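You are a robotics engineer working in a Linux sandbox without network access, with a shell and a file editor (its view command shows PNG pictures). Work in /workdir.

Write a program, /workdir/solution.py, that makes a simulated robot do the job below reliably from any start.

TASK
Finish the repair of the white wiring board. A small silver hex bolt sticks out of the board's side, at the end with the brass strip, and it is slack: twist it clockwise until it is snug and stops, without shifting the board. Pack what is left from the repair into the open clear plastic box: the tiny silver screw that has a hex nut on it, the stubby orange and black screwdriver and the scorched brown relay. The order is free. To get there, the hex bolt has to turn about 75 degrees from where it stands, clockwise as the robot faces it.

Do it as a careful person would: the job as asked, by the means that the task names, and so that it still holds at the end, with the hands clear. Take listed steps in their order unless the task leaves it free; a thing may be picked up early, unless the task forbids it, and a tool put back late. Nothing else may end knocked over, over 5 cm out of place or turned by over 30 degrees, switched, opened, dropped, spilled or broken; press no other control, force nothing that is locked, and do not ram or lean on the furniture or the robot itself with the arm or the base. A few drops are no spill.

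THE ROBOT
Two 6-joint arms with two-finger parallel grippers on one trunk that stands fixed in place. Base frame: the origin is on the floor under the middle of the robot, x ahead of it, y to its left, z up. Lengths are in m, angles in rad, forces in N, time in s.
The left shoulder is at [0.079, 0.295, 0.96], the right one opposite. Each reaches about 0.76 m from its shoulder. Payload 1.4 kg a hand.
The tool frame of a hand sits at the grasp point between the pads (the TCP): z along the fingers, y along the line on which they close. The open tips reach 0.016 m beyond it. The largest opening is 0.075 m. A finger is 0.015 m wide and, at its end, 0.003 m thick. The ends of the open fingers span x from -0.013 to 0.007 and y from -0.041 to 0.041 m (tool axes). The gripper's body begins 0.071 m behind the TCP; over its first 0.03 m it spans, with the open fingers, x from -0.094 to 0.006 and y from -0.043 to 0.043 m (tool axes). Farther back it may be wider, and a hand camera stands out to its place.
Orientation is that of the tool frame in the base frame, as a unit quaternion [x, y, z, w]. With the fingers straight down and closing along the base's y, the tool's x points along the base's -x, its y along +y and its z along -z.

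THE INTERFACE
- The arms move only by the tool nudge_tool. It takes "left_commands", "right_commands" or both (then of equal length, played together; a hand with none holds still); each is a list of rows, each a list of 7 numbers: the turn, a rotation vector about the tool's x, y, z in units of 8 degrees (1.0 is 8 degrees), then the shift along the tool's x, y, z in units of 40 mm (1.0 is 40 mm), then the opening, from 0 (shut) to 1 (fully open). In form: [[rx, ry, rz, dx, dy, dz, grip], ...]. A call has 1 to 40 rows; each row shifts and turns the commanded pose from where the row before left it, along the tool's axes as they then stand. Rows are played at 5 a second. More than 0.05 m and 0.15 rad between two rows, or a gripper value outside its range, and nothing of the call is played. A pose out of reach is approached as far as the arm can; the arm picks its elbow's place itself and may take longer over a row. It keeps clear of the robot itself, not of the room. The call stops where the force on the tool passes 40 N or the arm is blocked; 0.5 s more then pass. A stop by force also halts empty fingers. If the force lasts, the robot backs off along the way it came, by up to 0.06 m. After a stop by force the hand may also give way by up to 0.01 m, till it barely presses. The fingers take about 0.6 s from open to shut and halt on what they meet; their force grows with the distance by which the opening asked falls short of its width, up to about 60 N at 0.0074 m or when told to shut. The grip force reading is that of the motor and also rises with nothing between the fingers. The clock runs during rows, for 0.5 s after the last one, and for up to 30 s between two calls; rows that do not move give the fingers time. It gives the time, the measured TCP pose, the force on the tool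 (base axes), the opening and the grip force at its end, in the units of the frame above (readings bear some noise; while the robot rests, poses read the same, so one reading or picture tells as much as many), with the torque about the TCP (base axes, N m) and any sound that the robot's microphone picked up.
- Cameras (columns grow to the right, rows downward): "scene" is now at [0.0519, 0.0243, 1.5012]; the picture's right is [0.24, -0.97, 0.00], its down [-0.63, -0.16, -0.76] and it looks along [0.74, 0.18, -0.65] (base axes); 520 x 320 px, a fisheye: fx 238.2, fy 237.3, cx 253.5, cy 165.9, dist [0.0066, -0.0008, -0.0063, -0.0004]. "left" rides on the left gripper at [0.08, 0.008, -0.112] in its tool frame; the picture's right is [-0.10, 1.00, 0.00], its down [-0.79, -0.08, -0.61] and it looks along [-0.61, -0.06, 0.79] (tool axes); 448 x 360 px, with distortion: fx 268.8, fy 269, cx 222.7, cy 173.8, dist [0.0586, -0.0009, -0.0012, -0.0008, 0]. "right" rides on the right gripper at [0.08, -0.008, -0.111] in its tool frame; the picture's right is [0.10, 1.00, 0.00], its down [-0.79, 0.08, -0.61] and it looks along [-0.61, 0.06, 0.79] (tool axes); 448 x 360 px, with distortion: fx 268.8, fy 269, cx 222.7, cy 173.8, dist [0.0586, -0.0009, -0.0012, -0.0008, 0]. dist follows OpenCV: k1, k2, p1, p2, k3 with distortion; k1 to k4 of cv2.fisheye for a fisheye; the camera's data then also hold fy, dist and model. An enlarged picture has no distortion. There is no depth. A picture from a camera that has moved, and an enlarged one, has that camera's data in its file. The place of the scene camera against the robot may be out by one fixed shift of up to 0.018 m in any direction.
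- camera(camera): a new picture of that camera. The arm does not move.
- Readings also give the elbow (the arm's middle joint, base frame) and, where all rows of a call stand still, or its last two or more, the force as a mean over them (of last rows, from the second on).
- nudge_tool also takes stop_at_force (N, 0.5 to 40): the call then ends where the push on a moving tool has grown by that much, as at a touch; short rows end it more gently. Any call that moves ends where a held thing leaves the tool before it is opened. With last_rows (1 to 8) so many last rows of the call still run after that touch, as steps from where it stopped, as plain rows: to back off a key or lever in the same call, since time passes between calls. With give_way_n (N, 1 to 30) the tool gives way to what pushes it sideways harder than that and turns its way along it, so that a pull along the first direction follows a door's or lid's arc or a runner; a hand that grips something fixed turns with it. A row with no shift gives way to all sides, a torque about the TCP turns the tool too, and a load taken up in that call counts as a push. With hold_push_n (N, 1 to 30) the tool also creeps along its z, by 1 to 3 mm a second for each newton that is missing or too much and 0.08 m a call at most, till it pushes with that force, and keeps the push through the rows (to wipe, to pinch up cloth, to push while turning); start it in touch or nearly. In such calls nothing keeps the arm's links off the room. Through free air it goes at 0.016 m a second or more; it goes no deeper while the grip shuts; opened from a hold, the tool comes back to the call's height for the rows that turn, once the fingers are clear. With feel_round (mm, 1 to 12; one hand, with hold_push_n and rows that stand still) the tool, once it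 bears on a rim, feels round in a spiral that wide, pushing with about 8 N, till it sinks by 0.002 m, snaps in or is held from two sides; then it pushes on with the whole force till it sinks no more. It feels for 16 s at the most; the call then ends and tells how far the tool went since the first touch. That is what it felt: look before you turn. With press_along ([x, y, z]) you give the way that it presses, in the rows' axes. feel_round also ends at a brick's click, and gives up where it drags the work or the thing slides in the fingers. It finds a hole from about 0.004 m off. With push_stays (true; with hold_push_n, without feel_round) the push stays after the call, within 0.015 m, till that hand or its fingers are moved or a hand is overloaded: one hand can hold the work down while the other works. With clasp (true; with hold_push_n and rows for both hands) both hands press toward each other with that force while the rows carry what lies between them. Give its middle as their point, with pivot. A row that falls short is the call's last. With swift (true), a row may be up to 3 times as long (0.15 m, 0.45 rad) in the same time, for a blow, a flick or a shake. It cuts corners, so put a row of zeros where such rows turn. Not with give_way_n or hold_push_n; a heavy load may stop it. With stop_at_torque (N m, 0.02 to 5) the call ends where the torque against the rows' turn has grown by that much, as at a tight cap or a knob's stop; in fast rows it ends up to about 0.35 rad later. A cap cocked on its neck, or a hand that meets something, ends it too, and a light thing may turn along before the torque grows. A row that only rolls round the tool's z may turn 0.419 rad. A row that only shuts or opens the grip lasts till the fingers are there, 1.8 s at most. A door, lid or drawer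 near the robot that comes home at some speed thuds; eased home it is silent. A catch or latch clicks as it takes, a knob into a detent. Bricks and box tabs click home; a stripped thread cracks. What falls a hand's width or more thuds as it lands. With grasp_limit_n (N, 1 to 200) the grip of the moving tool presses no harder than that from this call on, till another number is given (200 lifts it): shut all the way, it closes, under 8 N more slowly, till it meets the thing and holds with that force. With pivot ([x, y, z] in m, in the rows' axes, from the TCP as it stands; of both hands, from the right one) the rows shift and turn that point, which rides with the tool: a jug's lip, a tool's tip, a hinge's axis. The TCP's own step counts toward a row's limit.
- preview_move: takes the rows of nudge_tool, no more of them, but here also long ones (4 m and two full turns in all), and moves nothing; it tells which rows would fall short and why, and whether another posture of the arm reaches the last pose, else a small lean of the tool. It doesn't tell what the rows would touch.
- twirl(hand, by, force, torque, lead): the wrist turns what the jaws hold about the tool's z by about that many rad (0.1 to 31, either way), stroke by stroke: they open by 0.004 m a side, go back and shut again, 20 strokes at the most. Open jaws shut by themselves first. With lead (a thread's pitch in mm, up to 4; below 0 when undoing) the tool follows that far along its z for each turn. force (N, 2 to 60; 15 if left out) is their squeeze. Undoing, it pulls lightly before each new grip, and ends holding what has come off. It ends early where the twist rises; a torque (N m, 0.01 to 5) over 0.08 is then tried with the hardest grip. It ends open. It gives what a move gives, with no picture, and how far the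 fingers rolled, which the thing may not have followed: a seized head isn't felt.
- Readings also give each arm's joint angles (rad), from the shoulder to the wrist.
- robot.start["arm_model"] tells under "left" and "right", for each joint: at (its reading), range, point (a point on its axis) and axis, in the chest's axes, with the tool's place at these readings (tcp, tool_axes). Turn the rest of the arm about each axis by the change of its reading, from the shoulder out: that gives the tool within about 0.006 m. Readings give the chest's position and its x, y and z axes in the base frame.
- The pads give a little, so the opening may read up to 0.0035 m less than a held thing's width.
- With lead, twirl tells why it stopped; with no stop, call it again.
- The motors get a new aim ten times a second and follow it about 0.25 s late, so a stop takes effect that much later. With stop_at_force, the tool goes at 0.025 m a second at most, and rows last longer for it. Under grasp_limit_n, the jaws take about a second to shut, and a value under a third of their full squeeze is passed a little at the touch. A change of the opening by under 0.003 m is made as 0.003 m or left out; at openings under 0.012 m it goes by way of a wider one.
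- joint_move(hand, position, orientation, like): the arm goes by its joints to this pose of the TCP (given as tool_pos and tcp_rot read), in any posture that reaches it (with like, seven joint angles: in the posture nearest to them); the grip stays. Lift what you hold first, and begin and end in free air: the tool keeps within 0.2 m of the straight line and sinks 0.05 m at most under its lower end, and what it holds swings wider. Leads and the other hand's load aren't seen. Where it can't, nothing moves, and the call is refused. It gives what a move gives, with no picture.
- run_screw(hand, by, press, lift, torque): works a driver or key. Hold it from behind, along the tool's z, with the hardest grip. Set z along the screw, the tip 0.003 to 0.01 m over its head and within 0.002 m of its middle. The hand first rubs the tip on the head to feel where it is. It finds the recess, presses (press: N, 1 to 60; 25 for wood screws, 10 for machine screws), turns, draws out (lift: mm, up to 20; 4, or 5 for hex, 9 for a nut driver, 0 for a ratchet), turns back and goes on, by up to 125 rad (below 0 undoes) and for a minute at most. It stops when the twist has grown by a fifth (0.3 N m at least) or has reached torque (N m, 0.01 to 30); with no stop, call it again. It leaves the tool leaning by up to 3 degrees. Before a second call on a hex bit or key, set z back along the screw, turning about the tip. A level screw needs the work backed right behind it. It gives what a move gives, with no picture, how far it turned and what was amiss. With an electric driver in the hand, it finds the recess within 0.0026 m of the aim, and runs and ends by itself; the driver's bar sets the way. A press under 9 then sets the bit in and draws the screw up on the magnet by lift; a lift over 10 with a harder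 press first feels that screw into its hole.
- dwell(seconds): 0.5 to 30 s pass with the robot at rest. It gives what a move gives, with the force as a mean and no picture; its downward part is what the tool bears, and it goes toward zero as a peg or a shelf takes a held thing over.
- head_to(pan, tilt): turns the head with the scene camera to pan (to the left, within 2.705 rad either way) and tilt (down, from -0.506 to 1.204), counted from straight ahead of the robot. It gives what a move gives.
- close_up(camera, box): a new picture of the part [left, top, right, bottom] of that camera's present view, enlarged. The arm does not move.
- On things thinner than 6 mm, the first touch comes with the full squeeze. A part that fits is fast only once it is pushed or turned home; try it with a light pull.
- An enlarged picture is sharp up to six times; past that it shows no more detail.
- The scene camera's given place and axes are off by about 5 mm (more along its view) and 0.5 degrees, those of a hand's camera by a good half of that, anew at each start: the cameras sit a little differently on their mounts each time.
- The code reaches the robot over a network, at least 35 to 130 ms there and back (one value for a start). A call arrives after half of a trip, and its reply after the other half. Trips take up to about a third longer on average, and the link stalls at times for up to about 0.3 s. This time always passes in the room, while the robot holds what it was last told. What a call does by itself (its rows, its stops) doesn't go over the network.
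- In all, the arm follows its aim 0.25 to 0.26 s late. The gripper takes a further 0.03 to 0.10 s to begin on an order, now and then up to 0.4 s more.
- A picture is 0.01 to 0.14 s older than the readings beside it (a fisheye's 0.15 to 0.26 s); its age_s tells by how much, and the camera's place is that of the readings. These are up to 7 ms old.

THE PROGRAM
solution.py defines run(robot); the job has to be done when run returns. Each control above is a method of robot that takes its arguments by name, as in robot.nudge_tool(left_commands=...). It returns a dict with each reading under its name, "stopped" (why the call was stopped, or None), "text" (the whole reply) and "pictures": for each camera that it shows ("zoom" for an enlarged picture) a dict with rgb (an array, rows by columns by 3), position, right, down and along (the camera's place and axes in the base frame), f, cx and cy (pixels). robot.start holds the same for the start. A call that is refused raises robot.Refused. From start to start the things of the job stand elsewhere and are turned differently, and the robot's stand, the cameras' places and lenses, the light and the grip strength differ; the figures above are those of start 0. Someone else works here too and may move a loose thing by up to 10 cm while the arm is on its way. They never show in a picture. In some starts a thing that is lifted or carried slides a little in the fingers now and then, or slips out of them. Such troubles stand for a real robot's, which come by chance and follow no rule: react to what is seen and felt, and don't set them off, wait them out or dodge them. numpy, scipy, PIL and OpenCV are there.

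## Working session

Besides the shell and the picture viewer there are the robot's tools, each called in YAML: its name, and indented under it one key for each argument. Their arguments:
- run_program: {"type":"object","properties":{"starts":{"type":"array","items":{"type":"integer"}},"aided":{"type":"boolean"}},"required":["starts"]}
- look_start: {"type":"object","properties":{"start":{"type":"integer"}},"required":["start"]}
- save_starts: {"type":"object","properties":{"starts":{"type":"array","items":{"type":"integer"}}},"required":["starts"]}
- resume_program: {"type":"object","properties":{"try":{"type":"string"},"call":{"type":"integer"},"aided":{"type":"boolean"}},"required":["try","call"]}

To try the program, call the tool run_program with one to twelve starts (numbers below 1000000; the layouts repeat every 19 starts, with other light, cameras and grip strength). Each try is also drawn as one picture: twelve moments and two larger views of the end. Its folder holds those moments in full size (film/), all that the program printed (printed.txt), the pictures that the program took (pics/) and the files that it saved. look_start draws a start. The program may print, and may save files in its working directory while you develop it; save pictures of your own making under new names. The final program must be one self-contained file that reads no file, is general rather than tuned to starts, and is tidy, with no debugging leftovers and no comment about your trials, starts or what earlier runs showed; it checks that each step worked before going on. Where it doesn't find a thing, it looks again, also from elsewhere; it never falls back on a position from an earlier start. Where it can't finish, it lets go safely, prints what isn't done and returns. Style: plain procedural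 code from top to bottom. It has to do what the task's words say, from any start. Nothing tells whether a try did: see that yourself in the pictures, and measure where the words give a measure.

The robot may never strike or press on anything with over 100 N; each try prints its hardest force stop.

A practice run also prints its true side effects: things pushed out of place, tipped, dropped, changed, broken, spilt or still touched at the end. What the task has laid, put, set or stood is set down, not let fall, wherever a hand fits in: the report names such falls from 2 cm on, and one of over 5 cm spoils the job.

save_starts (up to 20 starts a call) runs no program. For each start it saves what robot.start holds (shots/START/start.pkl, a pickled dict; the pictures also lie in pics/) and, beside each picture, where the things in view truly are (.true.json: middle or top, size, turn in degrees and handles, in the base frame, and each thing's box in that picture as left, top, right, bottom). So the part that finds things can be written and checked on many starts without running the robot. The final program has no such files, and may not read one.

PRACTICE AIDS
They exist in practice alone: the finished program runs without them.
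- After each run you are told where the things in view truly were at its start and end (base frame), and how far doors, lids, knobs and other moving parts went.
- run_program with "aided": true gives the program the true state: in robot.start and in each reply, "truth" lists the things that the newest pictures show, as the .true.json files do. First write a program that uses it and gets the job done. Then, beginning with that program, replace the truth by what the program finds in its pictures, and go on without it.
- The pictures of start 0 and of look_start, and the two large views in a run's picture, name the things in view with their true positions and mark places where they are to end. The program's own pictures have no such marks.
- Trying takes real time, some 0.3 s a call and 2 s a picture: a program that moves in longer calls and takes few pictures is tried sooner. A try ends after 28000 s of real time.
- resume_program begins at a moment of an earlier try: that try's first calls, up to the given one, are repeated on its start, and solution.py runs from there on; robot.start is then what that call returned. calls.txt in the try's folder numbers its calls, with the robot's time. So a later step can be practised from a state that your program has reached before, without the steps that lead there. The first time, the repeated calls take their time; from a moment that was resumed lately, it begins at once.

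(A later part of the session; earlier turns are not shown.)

run_program:
  starts: [300,301,302,303,304,305,306,307]

```text
start 300: the program ran to its end; ended at 435 s after 201 calls; force stops 0; side effects: none; picture: runs/024_start300/film.png
truly, at the start (base frame, m): hex bolt middle [0.327, 0.113, 0.714], turned to 75.0 degrees (shut 0.0, open 1800.0); lidded parts box middle [0.345, 0.427, 0.735], turned -124.0 degrees; scorched relay middle [0.316, 0.595, 0.716], turned 119.0 degrees; plug-in relay middle [0.408, 0.127, 0.767], turned -130.0 degrees; plug-in relay middle [0.423, 0.144, 0.767], turned -130.0 degrees; ninth front relay base middle [0.408, 0.127, 0.739], slid to 0.0 (shut 0.0, open 0.0); yellow wire length middle [0.454, 0.074, 0.757], turned to 0.0 degrees (shut 0.0, open 110.0); yellow wire length middle [0.437, 0.097, 0.744], turned to -0.0 degrees (shut 0.0, open 110.0); plug-in relay middle [0.439, 0.162, 0.767], turned -130.0 degrees; eighth front relay base middle [0.423, 0.145, 0.739], slid to 0.0 (shut 0.0, open 0.0); yellow wire length middle [0.486, 0.06, 0.767], turned to 0.0 degrees (shut 0.0, open 110.0); black wire length middle [0.469, 0.091, 0.753], turned to -0.0 degrees (shut 0.0, open 110.0); black wire length middle [0.452, 0.114, 0.744], turned to -0.1 degrees (shut 0.0, open 110.0); black wire length middle [0.451, 0.096, 0.734], turned to 0.0 degrees (shut 0.0, open 110.0); black wire length middle [0.458, 0.121, 0.744], turned to -0.0 degrees (shut 0.0, open 110.0); board wire middle [0.49, 0.08, 0.761], turned -130.0 degrees
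truly, at the end (base frame, m): hex bolt middle [0.327, 0.113, 0.714], turned to -0.0 degrees (shut 0.0, open 1800.0); lidded parts box middle [0.345, 0.427, 0.735], turned -124.0 degrees; stubby screwdriver middle [0.345, 0.447, 0.725], turned -132.0 degrees; scorched relay middle [0.343, 0.407, 0.724], turned 142.0 degrees; lid middle [-0.045, 0.595, 0.723], turned 140.0 degrees; cross-head screwdriver middle [-0.108, 0.819, 0.719], turned 140.0 degrees; tester dial middle [0.114, 0.789, 0.757], turned to 0.0 degrees (shut 0.0, open 80.0); tester relay base middle [0.176, 0.781, 0.76], slid to 0.0 (shut 0.0, open 0.0); nine volt battery middle [0.161, 0.841, 0.773], turned 140.0 degrees; relay tester middle [0.185, 0.773, 0.726], turned 140.0 degrees; plug-in relay middle [0.061, 0.877, 0.718], turned 99.0 degrees; battery holder middle [0.161, 0.841, 0.753], slid to 0.0 (shut 0.0, open 0.0); spares tray middle [0.025, 0.909, 0.717], turned 140.0 degrees; plug-in relay middle [0.09, 0.905, 0.718], turned 99.0 degrees
truly, parts that move: hex bolt turns from 0 (shut) to 1800 (open) degrees: 75 at the start, -0 to 75 on the way, -0 at the end; ninth front relay base slides from 0 (shut) to 0 (open) mm: 0 at the start, 0 to 0 on the way, 0 at the end; yellow wire length turns from 0 (shut) to 110 (open) degrees: 0 at the start, 0 to 0 on the way, 0 at the end; yellow wire length turns from 0 (shut) to 110 (open) degrees: -0 at the start, -1.3 to -0 on the way, -1.3 at the end; eighth front relay base slides from 0 (shut) to 0 (open) mm: 0 at the start, 0 to 0 on the way, 0 at the end; yellow wire length turns from 0 (shut) to 110 (open) degrees: 0 at the start, 0 to 0 on the way, 0 at the end; black wire length turns from 0 (shut) to 110 (open) degrees: -0 at the start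, -0.1 to -0 on the way, -0.1 at the end; black wire length turns from 0 (shut) to 110 (open) degrees: -0.1 at the start, -0.3 to -0.1 on the way, -0.3 at the end
The bolt is snug and the three things are in the box.

start 301: the program ran to its end; ended at 558 s after 265 calls; force stops 0; side effects: none; picture: runs/024_start301/film.png
truly, at the start (base frame, m): hex bolt middle [0.639, -0.236, 0.714], turned to 75.0 degrees (shut 0.0, open 1800.0); spare screw with nut middle [0.497, 0.158, 0.712], turned -174.0 degrees; lidded parts box middle [0.657, 0.04, 0.735], turned 33.0 degrees; stubby screwdriver middle [0.64, 0.191, 0.721], turned -139.0 degrees; scorched relay middle [0.703, 0.241, 0.716], turned 110.0 degrees; lid middle [0.346, 0.298, 0.723], turned 131.0 degrees; left brass pad middle [0.595, 0.393, 0.749], slid to 0.0 (shut 0.0, open 0.0); tester dial middle [0.534, 0.464, 0.757], turned to 0.0 degrees (shut 0.0, open 80.0); cross-head screwdriver middle [0.32, 0.529, 0.719], turned 131.0 degrees; tester relay base middle [0.594, 0.447, 0.76], slid to 0.0 (shut 0.0, open 0.0); relay tester middle [0.602, 0.438, 0.726], turned 131.0 degrees; nine volt battery middle [0.589, 0.508, 0.773], turned 131.0 degrees; plug-in relay middle [0.468, 0.534, 0.718], turned 90.0 degrees; battery holder middle [0.589, 0.508, 0.753], slid to 0.0 (shut 0.0, open 0.0)
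truly, at the end (base frame, m): hex bolt middle [0.639, -0.236, 0.714], turned to -0.0 degrees (shut 0.0, open 1800.0); spare screw with nut middle [0.637, 0.01, 0.734], turned 28.0 degrees; lidded parts box middle [0.656, 0.038, 0.735], turned 33.0 degrees; stubby screwdriver middle [0.673, 0.055, 0.725], turned -180.0 degrees; scorched relay middle [0.649, 0.011, 0.72], turned 167.0 degrees; top drawer middle [0.039, 0.851, 0.729], slid to 0.0 (shut 0.0, open 0.304)
truly, parts that move: hex bolt turns from 0 (shut) to 1800 (open) degrees: 75 at the start, -0 to 75 on the way, -0 at the end; left brass pad slides from 0 (shut) to 0 (open) mm: 0 at the start, 0 to 0 on the way, 0 at the end; tester dial turns from 0 (shut) to 80 (open) degrees: 0 at the start, 0 to 0 on the way, 0 at the end; tester relay base slides from 0 (shut) to 0 (open) mm: 0 at the start, 0 to 0 on the way, 0 at the end; battery holder slides from 0 (shut) to 0 (open) mm: 0 at the start, 0 to 0 on the way, 0 at the end; top drawer slides from 0 (shut) to 304 (open) mm: 0 at the start, 0 to 0 on the way, 0 at the end; yellow wire length turns from 0 (shut) to 110 (open) degrees: 0 at the start, 0 to 0 on the way, 0 at the end; ninth front relay base slides from 0 (shut) to 0 (open) mm: 0 at the start, 0 to 0 on the way, 0 at the end
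Trying again, as the fingers have no firm hold of the screw
The bolt is snug and the three things are in the box.

start 302: the program ran to its end; ended at 629 s after 290 calls; force stops 0; side effects: none; picture: runs/024_start302/film.png
truly, at the start (base frame, m): hex bolt middle [0.376, 0.093, 0.714], turned to 75.0 degrees (shut 0.0, open 1800.0); spare screw with nut middle [0.282, 0.425, 0.712], turned -160.0 degrees; lidded parts box middle [0.413, 0.35, 0.735], turned 8.0 degrees; stubby screwdriver middle [0.31, 0.523, 0.721], turned -1.0 degrees; scorched relay middle [0.394, 0.574, 0.716], turned 115.0 degrees; plug-in relay middle [0.457, 0.101, 0.767], turned -134.0 degrees; plug-in relay middle [0.473, 0.118, 0.767], turned -134.0 degrees; ninth front relay base middle [0.457, 0.101, 0.739], slid to 0.0 (shut 0.0, open 0.0); yellow wire length middle [0.484, 0.069, 0.744], turned to -0.0 degrees (shut 0.0, open 110.0); yellow wire length middle [0.5, 0.045, 0.757], turned to 0.0 degrees (shut 0.0, open 110.0); plug-in relay middle [0.49, 0.135, 0.767], turned -134.0 degrees; eighth front relay base middle [0.473, 0.118, 0.739], slid to 0.0 (shut 0.0, open 0.0); black wire length middle [0.5, 0.086, 0.744], turned to -0.1 degrees (shut 0.0, open 110.0); black wire length middle [0.516, 0.062, 0.753], turned to -0.0 degrees (shut 0.0, open 110.0); yellow wire length middle [0.53, 0.029, 0.767], turned to 0.0 degrees (shut 0.0, open 110.0); black wire length middle [0.506, 0.092, 0.744], turned to -0.0 degrees (shut 0.0, open 110.0)
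truly, at the end (base frame, m): hex bolt middle [0.376, 0.093, 0.714], turned to -0.0 degrees (shut 0.0, open 1800.0); spare screw with nut middle [0.376, 0.347, 0.713], turned -102.0 degrees; lidded parts box middle [0.413, 0.35, 0.735], turned 8.0 degrees; stubby screwdriver middle [0.407, 0.345, 0.738], turned -169.0 degrees; scorched relay middle [0.444, 0.356, 0.72], turned 14.0 degrees; lid middle [0.033, 0.597, 0.723], turned 136.0 degrees; tester dial middle [0.205, 0.78, 0.757], turned to 0.0 degrees (shut 0.0, open 80.0); plug-in relay middle [0.132, 0.843, 0.718], turned 96.0 degrees; nine volt battery middle [0.062, 0.924, 0.715], turned 140.0 degrees; plug-in relay middle [0.157, 0.872, 0.718], turned 96.0 degrees; tester relay base middle [0.266, 0.769, 0.76], slid to 0.0 (shut 0.0, open 0.0); spares tray middle [0.123, 0.906, 0.717], turned 136.0 degrees; nine volt battery middle [0.255, 0.829, 0.773], turned 136.0 degrees
truly, parts that move: hex bolt turns from 0 (shut) to 1800 (open) degrees: 75 at the start, -0 to 75 on the way, -0 at the end; ninth front relay base slides from 0 (shut) to 0 (open) mm: 0 at the start, 0 to 0 on the way, 0 at the end; yellow wire length turns from 0 (shut) to 110 (open) degrees: -0 at the start, -1.3 to -0 on the way, -1.3 at the end; yellow wire length turns from 0 (shut) to 110 (open) degrees: 0 at the start, 0 to 0 on the way, 0 at the end; eighth front relay base slides from 0 (shut) to 0 (open) mm: 0 at the start, 0 to 0 on the way, 0 at the end; black wire length turns from 0 (shut) to 110 (open) degrees: -0.1 at the start, -0.3 to -0.1 on the way, -0.3 at the end; black wire length turns from 0 (shut) to 110 (open) degrees: -0 at the start, -0.1 to -0 on the way, -0.1 at the end; yellow wire length turns from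 0 (shut) to 110 (open) degrees: 0 at the start, 0 to 0 on the way, 0 at the end
Trying again, as the screwdriver does not show where it was
Trying again, as the screwdriver does not show where it was
Trying again, as the fingers have no firm hold of the screw
The bolt is snug and the three things are in the box.

start 303: the program ran to its end; ended at 566 s after 274 calls; force stops 0; side effects: none; picture: runs/024_start303/film.png
truly, at the start (base frame, m): hex bolt middle [0.575, -0.215, 0.714], turned to 75.0 degrees (shut 0.0, open 1800.0); spare screw with nut middle [0.403, 0.16, 0.712], turned -69.0 degrees; lidded parts box middle [0.552, 0.1, 0.735], turned -137.0 degrees; stubby screwdriver middle [0.463, 0.282, 0.721], turned 124.0 degrees; scorched relay middle [0.603, 0.266, 0.716], turned 114.0 degrees; lid middle [0.243, 0.296, 0.723], turned 135.0 degrees; left brass pad middle [0.484, 0.41, 0.749], slid to 0.0 (shut 0.0, open 0.0); tester dial middle [0.418, 0.476, 0.757], turned to 0.0 degrees (shut 0.0, open 80.0); tester relay base middle [0.479, 0.463, 0.76], slid to 0.0 (shut 0.0, open 0.0); test button middle [0.515, 0.436, 0.752], slid to -0.0 (shut 0.0, open 0.003); relay tester middle [0.487, 0.455, 0.726], turned 135.0 degrees; nine volt battery middle [0.469, 0.524, 0.773], turned 135.0 degrees; cross-head screwdriver middle [0.199, 0.524, 0.719], turned 135.0 degrees; battery holder middle [0.469, 0.524, 0.753], slid to 0.0 (shut 0.0, open 0.0); plug-in relay middle [0.347, 0.541, 0.718], turned 94.0 degrees; plug-in relay middle [0.372, 0.569, 0.718], turned 95.0 degrees
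truly, at the end (base frame, m): hex bolt middle [0.575, -0.214, 0.714], turned to -0.0 degrees (shut 0.0, open 1800.0); spare screw with nut middle [0.492, 0.067, 0.716], turned -162.0 degrees; lidded parts box middle [0.549, 0.1, 0.735], turned -139.0 degrees; stubby screwdriver middle [0.564, 0.106, 0.725], turned -112.0 degrees; scorched relay middle [0.529, 0.084, 0.72], turned -124.0 degrees; top drawer middle [-0.105, 0.824, 0.729], slid to 0.0 (shut 0.0, open 0.304); cross-head screwdriver middle [0.199, 0.524, 0.719], turned 135.0 degrees; scrap tray middle [0.229, 0.699, 0.719], turned 135.0 degrees; nine volt battery middle [0.278, 0.623, 0.715], turned 139.0 degrees
truly, parts that move: hex bolt turns from 0 (shut) to 1800 (open) degrees: 75 at the start, -0 to 75 on the way, -0 at the end; left brass pad slides from 0 (shut) to 0 (open) mm: 0 at the start, 0 to 0 on the way, 0 at the end; tester dial turns from 0 (shut) to 80 (open) degrees: 0 at the start, 0 to 0 on the way, 0 at the end; tester relay base slides from 0 (shut) to 0 (open) mm: 0 at the start, 0 to 0 on the way, 0 at the end; test button slides from 0 (shut) to 3 (open) mm: -0 at the start, -0 to -0 on the way, -0 at the end; battery holder slides from 0 (shut) to 0 (open) mm: 0 at the start, 0 to 0 on the way, 0 at the end; top drawer slides from 0 (shut) to 304 (open) mm: 0 at the start, 0 to 0 on the way, 0 at the end; yellow wire length turns from 0 (shut) to 110 (open) degrees: 0 at the start, 0 to 0 on the way, 0 at the end
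Trying again, as the left hand was stopped: stopped in row 5 (left hand): the held thing left the tool; the commanded pose is now the measured one
The bolt is snug and the three things are in the box.

start 304: the program ran to its end; ended at 500 s after 240 calls; force stops 0; side effects: none; picture: runs/024_start304/film.png
truly, at the start (base frame, m): hex bolt middle [0.332, -0.153, 0.714], turned to 75.0 degrees (shut 0.0, open 1800.0); spare screw with nut middle [0.503, 0.115, 0.712], turned 46.0 degrees; lidded parts box middle [0.538, -0.013, 0.735], turned -157.0 degrees; stubby screwdriver middle [0.598, 0.194, 0.721], turned -131.0 degrees; scorched relay middle [0.697, 0.161, 0.716], turned 68.0 degrees; plug-in relay middle [0.394, -0.207, 0.767], turned 179.0 degrees; plug-in relay middle [0.417, -0.208, 0.767], turned 179.0 degrees; plug-in relay middle [0.441, -0.208, 0.767], turned 179.0 degrees; ninth front relay base middle [0.394, -0.207, 0.739], slid to 0.0 (shut 0.0, open 0.0); eighth front relay base middle [0.417, -0.207, 0.739], slid to 0.0 (shut 0.0, open 0.0); yellow wire length middle [0.389, -0.249, 0.744], turned to -0.0 degrees (shut 0.0, open 110.0); seventh front relay base middle [0.441, -0.208, 0.739], slid to 0.0 (shut 0.0, open 0.0); yellow wire length middle [0.382, -0.276, 0.757], turned to 0.0 degrees (shut 0.0, open 110.0); black wire length middle [0.412, -0.249, 0.744], turned to -0.1 degrees (shut 0.0, open 110.0); black wire length middle [0.421, -0.249, 0.744], turned to -0.0 degrees (shut 0.0, open 110.0); sixth front relay base middle [0.467, -0.208, 0.738], slid to -0.0 (shut 0.0, open 0.0)
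truly, at the end (base frame, m): spare screw with nut middle [0.582, 0.025, 0.714], turned -77.0 degrees; lidded parts box middle [0.546, -0.015, 0.735], turned -158.0 degrees; stubby screwdriver middle [0.565, -0.014, 0.725], turned -151.0 degrees; scorched relay middle [0.514, -0.019, 0.72], turned -171.0 degrees
truly, parts that move: hex bolt turns from 0 (shut) to 1800 (open) degrees: 75 at the start, -0 to 75 on the way, -0 at the end; ninth front relay base slides from 0 (shut) to 0 (open) mm: 0 at the start, 0 to 0 on the way, 0 at the end; eighth front relay base slides from 0 (shut) to 0 (open) mm: 0 at the start, 0 to 0 on the way, 0 at the end; yellow wire length turns from 0 (shut) to 110 (open) degrees: -0 at the start, -0 to -0 on the way, -0 at the end; seventh front relay base slides from 0 (shut) to 0 (open) mm: 0 at the start, 0 to 0 on the way, -0 at the end; yellow wire length turns from 0 (shut) to 110 (open) degrees: 0 at the start, 0 to 0 on the way, 0 at the end; black wire length turns from 0 (shut) to 110 (open) degrees: -0.1 at the start, -0.1 to -0.1 on the way, -0.1 at the end; black wire length turns from 0 (shut) to 110 (open) degrees: -0 at the start, -0 to -0 on the way, -0 at the end
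Not done: the board has not stayed in its place.

start 305: the program ran to its end; ended at 1057 s after 404 calls; force stops 0; side effects: screwdriver was pushed out of place; picture: runs/024_start305/film.png
truly, at the start (base frame, m): hex bolt middle [0.307, -0.17, 0.714], turned to 75.0 degrees (shut 0.0, open 1800.0); spare screw with nut middle [0.506, 0.192, 0.712], turned -177.0 degrees; lidded parts box middle [0.51, -0.037, 0.735], turned -173.0 degrees; stubby screwdriver middle [0.577, 0.149, 0.721], turned -151.0 degrees; scorched relay middle [0.687, 0.126, 0.716], turned 65.0 degrees; yellow wire length middle [0.358, -0.329, 0.767], turned to 0.0 degrees (shut 0.0, open 110.0); board wire middle [0.384, -0.343, 0.77], turned 176.0 degrees; board wire middle [0.377, -0.321, 0.761], turned 176.0 degrees; short clear terminal cover middle [0.38, -0.354, 0.75], turned 176.0 degrees; eighth rear relay base middle [0.352, -0.338, 0.738], slid to -0.0 (shut 0.0, open 0.0); yellow wire length middle [0.417, -0.327, 0.771], turned to -0.0 degrees (shut 0.0, open 110.0); yellow wire length middle [0.351, -0.295, 0.757], turned to 0.0 degrees (shut 0.0, open 110.0); black wire length middle [0.401, -0.324, 0.762], turned to -0.0 degrees (shut 0.0, open 110.0); plug-in relay middle [0.437, -0.344, 0.767], turned 176.0 degrees; black wire length middle [0.374, -0.297, 0.753], turned to -0.0 degrees (shut 0.0, open 110.0); black wire length middle [0.381, -0.304, 0.744], turned to 0.0 degrees (shut 0.0, open 110.0)
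truly, at the end (base frame, m): spare screw with nut middle [0.456, -0.037, 0.715], turned -143.0 degrees; lidded parts box middle [0.508, -0.037, 0.735], turned -174.0 degrees; stubby screwdriver middle [0.609, 0.607, 0.715], turned 55.0 degrees; scorched relay middle [0.54, -0.036, 0.72], turned -179.0 degrees
truly, parts that move: hex bolt turns from 0 (shut) to 1800 (open) degrees: 75 at the start, -0 to 75 on the way, -0 at the end; yellow wire length turns from 0 (shut) to 110 (open) degrees: 0 at the start, 0 to 0 on the way, 0 at the end; eighth rear relay base slides from 0 (shut) to 0 (open) mm: -0 at the start, -0 to -0 on the way, -0 at the end; yellow wire length turns from 0 (shut) to 110 (open) degrees: -0 at the start, -0 to -0 on the way, -0 at the end; yellow wire length turns from 0 (shut) to 110 (open) degrees: 0 at the start, 0 to 0 on the way, 0 at the end; black wire length turns from 0 (shut) to 110 (open) degrees: -0 at the start, -0 to -0 on the way, -0 at the end; black wire length turns from 0 (shut) to 110 (open) degrees: -0 at the start, -0 to -0 on the way, -0 at the end; black wire length turns from 0 (shut) to 110 (open) degrees: 0 at the start, 0 to 0 on the way, 0 at the end
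Trying again, as the rim of the box does not show where it was
Trying again, as the left hand was stopped: stopped in row 35 (left hand): the held thing left the tool; the commanded pose is now the measured one
Trying again, as the screwdriver is nowhere to be seen
Trying again, as the screwdriver is nowhere to be seen
Trying again, as the screwdriver is nowhere to be seen
Trying again, as the screwdriver does not show where it was
Trying again, as the screwdriver does not show where it was
Trying again, as the screwdriver does not show where it was
Not done: the screwdriver is not known to be in the box.

start 306: the program ran to its end; ended at 565 s after 255 calls; force stops 0; side effects: none; picture: runs/024_start306/film.png
truly, at the start (base frame, m): hex bolt middle [0.326, -0.23, 0.714], turned to 75.0 degrees (shut 0.0, open 1800.0); spare screw with nut middle [0.531, 0.093, 0.712], turned -87.0 degrees; lidded parts box middle [0.579, -0.11, 0.735], turned 167.0 degrees; stubby screwdriver middle [0.607, 0.041, 0.721], turned -141.0 degrees; scorched relay middle [0.711, 0.06, 0.716], turned 64.0 degrees; plug-in relay middle [0.385, -0.288, 0.767], turned 175.0 degrees; plug-in relay middle [0.408, -0.29, 0.767], turned 175.0 degrees; plug-in relay middle [0.431, -0.292, 0.767], turned 175.0 degrees; ninth front relay base middle [0.385, -0.287, 0.739], slid to 0.0 (shut 0.0, open 0.0); eighth front relay base middle [0.408, -0.289, 0.739], slid to 0.0 (shut 0.0, open 0.0); seventh front relay base middle [0.431, -0.291, 0.739], slid to 0.0 (shut 0.0, open 0.0); yellow wire length middle [0.377, -0.329, 0.744], turned to -0.0 degrees (shut 0.0, open 110.0); black wire length middle [0.4, -0.331, 0.744], turned to -0.1 degrees (shut 0.0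, open 110.0); yellow wire length middle [0.368, -0.356, 0.757], turned to 0.0 degrees (shut 0.0, open 110.0); black wire length middle [0.409, -0.331, 0.744], turned to -0.0 degrees (shut 0.0, open 110.0); sixth front relay base middle [0.457, -0.294, 0.738], slid to -0.0 (shut 0.0, open 0.0)
truly, at the end (base frame, m): hex bolt middle [0.327, -0.23, 0.714], turned to -0.0 degrees (shut 0.0, open 1800.0); lidded parts box middle [0.577, -0.112, 0.735], turned 166.0 degrees; stubby screwdriver middle [0.592, -0.127, 0.725], turned -176.0 degrees; scorched relay middle [0.539, -0.097, 0.72], turned 124.0 degrees
truly, parts that move: hex bolt turns from 0 (shut) to 1800 (open) degrees: 75 at the start, -0 to 75.5 on the way, -0 at the end; ninth front relay base slides from 0 (shut) to 0 (open) mm: 0 at the start, 0 to 0 on the way, 0 at the end; eighth front relay base slides from 0 (shut) to 0 (open) mm: 0 at the start, 0 to 0 on the way, 0 at the end; seventh front relay base slides from 0 (shut) to 0 (open) mm: 0 at the start, 0 to 0 on the way, 0 at the end; yellow wire length turns from 0 (shut) to 110 (open) degrees: -0 at the start, -0.2 to -0 on the way, -0.2 at the end; black wire length turns from 0 (shut) to 110 (open) degrees: -0.1 at the start, -0.2 to -0.1 on the way, -0.2 at the end; yellow wire length turns from 0 (shut) to 110 (open) degrees: 0 at the start, 0 to 0 on the way, 0 at the end; black wire length turns from 0 (shut) to 110 (open) degrees: -0 at the start, -0.1 to -0 on the way, -0.1 at the end
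Trying again, as the bolt's head is not in the hand camera's picture
The bolt is snug and the three things are in the box.

start 307: the program ran to its end; ended at 503 s after 237 calls; force stops 0; side effects: none; picture: runs/024_start307/film.png
truly, at the start (base frame, m): hex bolt middle [0.398, 0.091, 0.714], turned to 75.0 degrees (shut 0.0, open 1800.0); lidded parts box middle [0.449, 0.331, 0.735], turned -168.0 degrees; stubby screwdriver middle [0.36, 0.506, 0.721], turned 162.0 degrees; scorched relay middle [0.465, 0.567, 0.716], turned 109.0 degrees; white wire length middle [0.524, 0.264, 0.707], turned to -0.0 degrees (shut 0.0, open 110.0); half-connected wire middle [0.556, 0.262, 0.732], turned -140.0 degrees; yellow wire length middle [0.522, 0.25, 0.707], turned to -0.0 degrees (shut 0.0, open 110.0); half-connected wire middle [0.549, 0.269, 0.723], turned -140.0 degrees; blue wire length middle [0.541, 0.242, 0.725], turned to 0.0 degrees (shut 0.0, open 110.0); yellow wire length middle [0.527, 0.242, 0.709], turned to -0.0 degrees (shut 0.0, open 110.0); yellow wire length middle [0.544, 0.273, 0.715], turned to 0.0 degrees (shut 0.0, open 110.0); yellow wire length middle [0.544, 0.234, 0.725], turned to 0.0 degrees (shut 0.0, open 110.0); half-connected wire middle [0.563, 0.274, 0.729], turned -140.0 degrees; white wire length middle [0.549, 0.287, 0.711], turned to 0.0 degrees (shut 0.0, open 110.0); half-connected wire middle [0.571, 0.282, 0.731], turned -140.0 degrees; plug-in relay middle [0.498, 0.106, 0.767], turned -140.0 degrees
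truly, at the end (base frame, m): hex bolt middle [0.398, 0.091, 0.714], turned to -0.0 degrees (shut 0.0, open 1800.0); lidded parts box middle [0.449, 0.332, 0.735], turned -168.0 degrees; stubby screwdriver middle [0.463, 0.339, 0.725], turned -179.0 degrees; scorched relay middle [0.415, 0.314, 0.722], turned 106.0 degrees; lid middle [0.109, 0.627, 0.723], turned 130.0 degrees; cross-head screwdriver middle [0.084, 0.858, 0.719], turned 130.0 degrees
truly, parts that move: hex bolt turns from 0 (shut) to 1800 (open) degrees: 75 at the start, -0 to 75 on the way, -0 at the end; white wire length turns from 0 (shut) to 110 (open) degrees: -0 at the start, -0 to -0 on the way, -0 at the end; yellow wire length turns from 0 (shut) to 110 (open) degrees: -0 at the start, -0 to -0 on the way, -0 at the end; blue wire length turns from 0 (shut) to 110 (open) degrees: 0 at the start, 0 to 0 on the way, 0 at the end; yellow wire length turns from 0 (shut) to 110 (open) degrees: -0 at the start, -0 to -0 on the way, -0 at the end; yellow wire length turns from 0 (shut) to 110 (open) degrees: 0 at the start, 0 to 0 on the way, 0 at the end; yellow wire length turns from 0 (shut) to 110 (open) degrees: 0 at the start, 0 to 0 on the way, 0 at the end; white wire length turns from 0 (shut) to 110 (open) degrees: 0 at the start, 0 to 0 on the way, 0 at the end
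Trying again, as the screwdriver does not show where it was
The bolt is snug and the three things are in the box.
```

View /workdir/runs/024_start305/film.png

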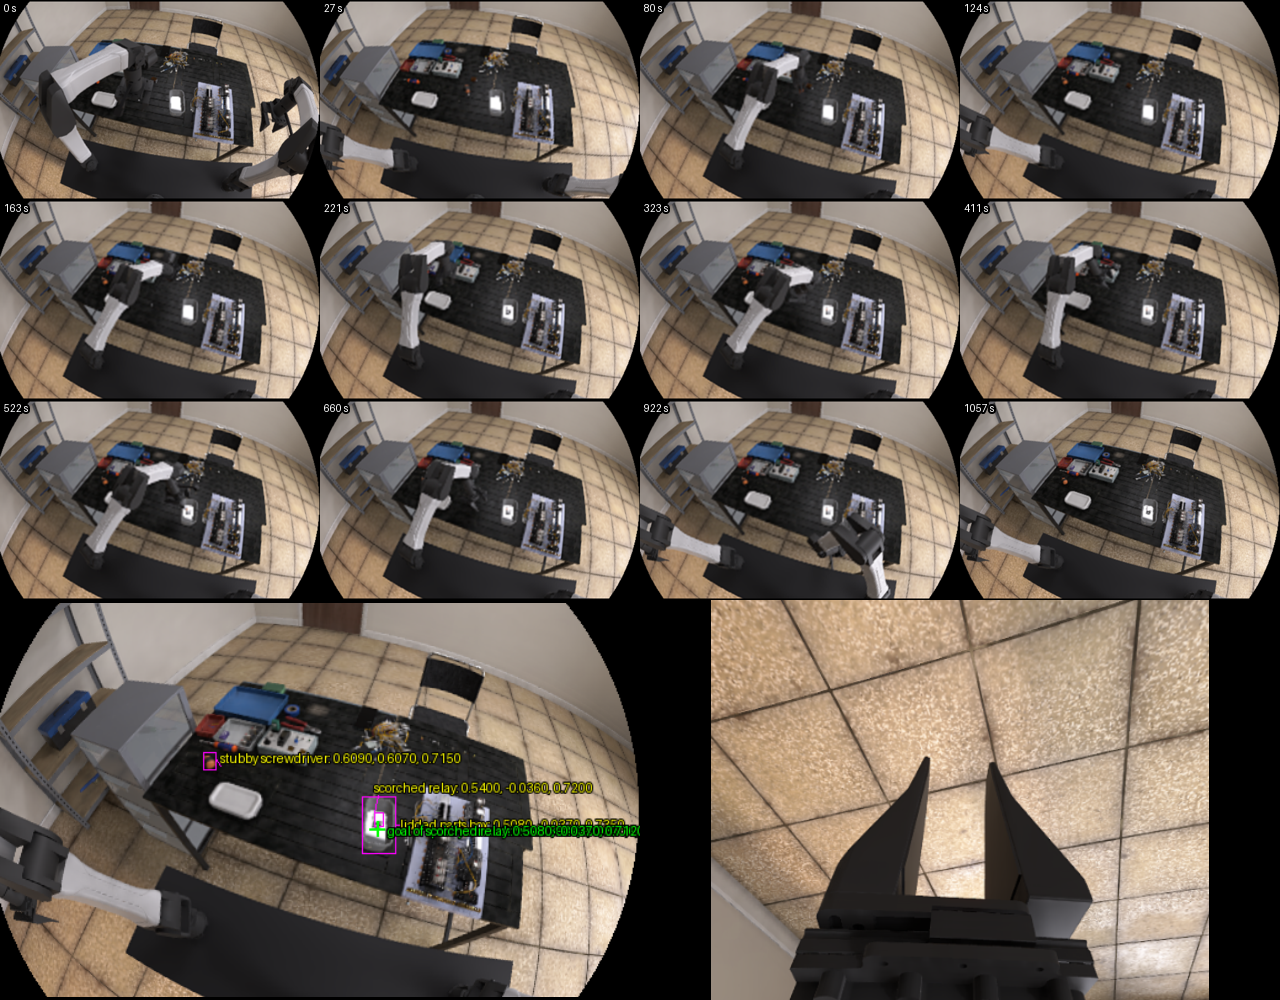

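```bash
cd /workdir && ls runs/024_start305 && sed -n 1,110p runs/024_start305/calls.txt | cut -c1-170
```

```text
calls.txt
film
film.png
pics
printed.txt
solution.py
1 4.3 s nudge_tool
2 5.4 s nudge_tool
3 5.5 s close_up
4 6.7 s nudge_tool
5 6.8 s close_up
6 13.7 s nudge_tool
7 17.7 s nudge_tool
8 18.9 s nudge_tool
9 19.1 s close_up
10 20.3 s nudge_tool
11 20.4 s close_up
12 27.3 s nudge_tool
13 31.5 s nudge_tool
14 32.7 s head_to
15 32.8 s close_up
16 33.0 s close_up
17 33.1 s close_up
18 33.3 s close_up
19 33.4 s close_up
20 33.5 s close_up
21 33.6 s close_up
22 33.7 s close_up
23 45.8 s nudge_tool
24 55.4 s nudge_tool
25 60.1 s nudge_tool
26 60.2 s close_up
27 66.8 s nudge_tool
28 66.9 s close_up
29 69.2 s nudge_tool
30 70.8 s nudge_tool
31 72.2 s nudge_tool
32 74.0 s nudge_tool
33 75.7 s nudge_tool
34 76.9 s nudge_tool
35 79.5 s nudge_tool
36 85.3 s nudge_tool
37 85.4 s close_up
38 89.4 s dwell
39 98.1 s nudge_tool
40 100.1 s nudge_tool
41 100.2 s close_up
42 100.3 s close_up
43 100.5 s close_up
44 100.6 s close_up
45 100.7 s close_up
46 100.8 s close_up
47 101.0 s close_up
48 101.1 s close_up
49 115.4 s nudge_tool
50 117.5 s dwell
51 123.7 s nudge_tool
52 123.8 s close_up
53 124.0 s close_up
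54 124.1 s close_up
55 124.2 s close_up
56 124.3 s close_up
57 124.4 s close_up
58 124.5 s close_up
59 124.7 s close_up
60 133.7 s nudge_tool
61 142.9 s nudge_tool
62 148.9 s nudge_tool
63 149.0 s close_up
64 152.4 s nudge_tool
65 152.5 s close_up
66 154.4 s nudge_tool
67 156.3 s nudge_tool
68 158.3 s nudge_tool
69 160.3 s nudge_tool
70 163.1 s nudge_tool
71 169.2 s nudge_tool
72 169.3 s close_up
73 175.4 s nudge_tool
74 175.5 s close_up
75 178.2 s nudge_tool
76 180.8 s nudge_tool
77 182.4 s nudge_tool
78 184.1 s nudge_tool
79 185.7 s nudge_tool
80 187.3 s nudge_tool
81 188.3 s nudge_tool
82 189.5 s dwell
83 192.5 s nudge_tool
84 201.2 s nudge_tool
85 202.4 s nudge_tool
86 202.5 s close_up
87 202.7 s close_up
88 202.8 s close_up
89 202.9 s close_up
90 203.0 s close_up
91 203.1 s close_up
92 203.2 s close_up
93 203.4 s close_up
94 211.1 s nudge_tool
95 220.7 s nudge_tool
96 223.5 s nudge_tool
97 223.6 s close_up
98 224.6 s close_up
99 226.9 s nudge_tool
100 227.2 s close_up
101 228.2 s close_up
102 230.7 s nudge_tool
103 232.3 s nudge_tool
104 233.7 s nudge_tool
105 236.0 s nudge_tool
106 237.6 s nudge_tool
107 239.2 s nudge_tool
108 241.6 s nudge_tool
109 244.2 s nudge_tool
110 248.9 s nudge_tool
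```

```bash
cd /workdir && ls runs/024_start305/pics | head -50
```

```text
000_left.json
000_left.png
000_right.json
000_right.png
000_scene.json
000_scene.png
004_zoom.json
004_zoom.png
006_zoom.json
006_zoom.png
012_zoom.json
012_zoom.png
014_zoom.json
014_zoom.png
020_zoom.json
020_zoom.png
021_zoom.json
021_zoom.png
022_zoom.json
022_zoom.png
023_zoom.json
023_zoom.png
024_zoom.json
024_zoom.png
025_zoom.json
025_zoom.png
026_zoom.json
026_zoom.png
027_zoom.json
027_zoom.png
033_zoom.json
033_zoom.png
036_zoom.json
036_zoom.png
048_zoom.json
048_zoom.png
053_zoom.json
053_zoom.png
054_zoom.json
054_zoom.png
055_zoom.json
055_zoom.png
056_zoom.json
056_zoom.png
057_zoom.json
057_zoom.png
058_zoom.json
058_zoom.png
059_zoom.json
059_zoom.png
```

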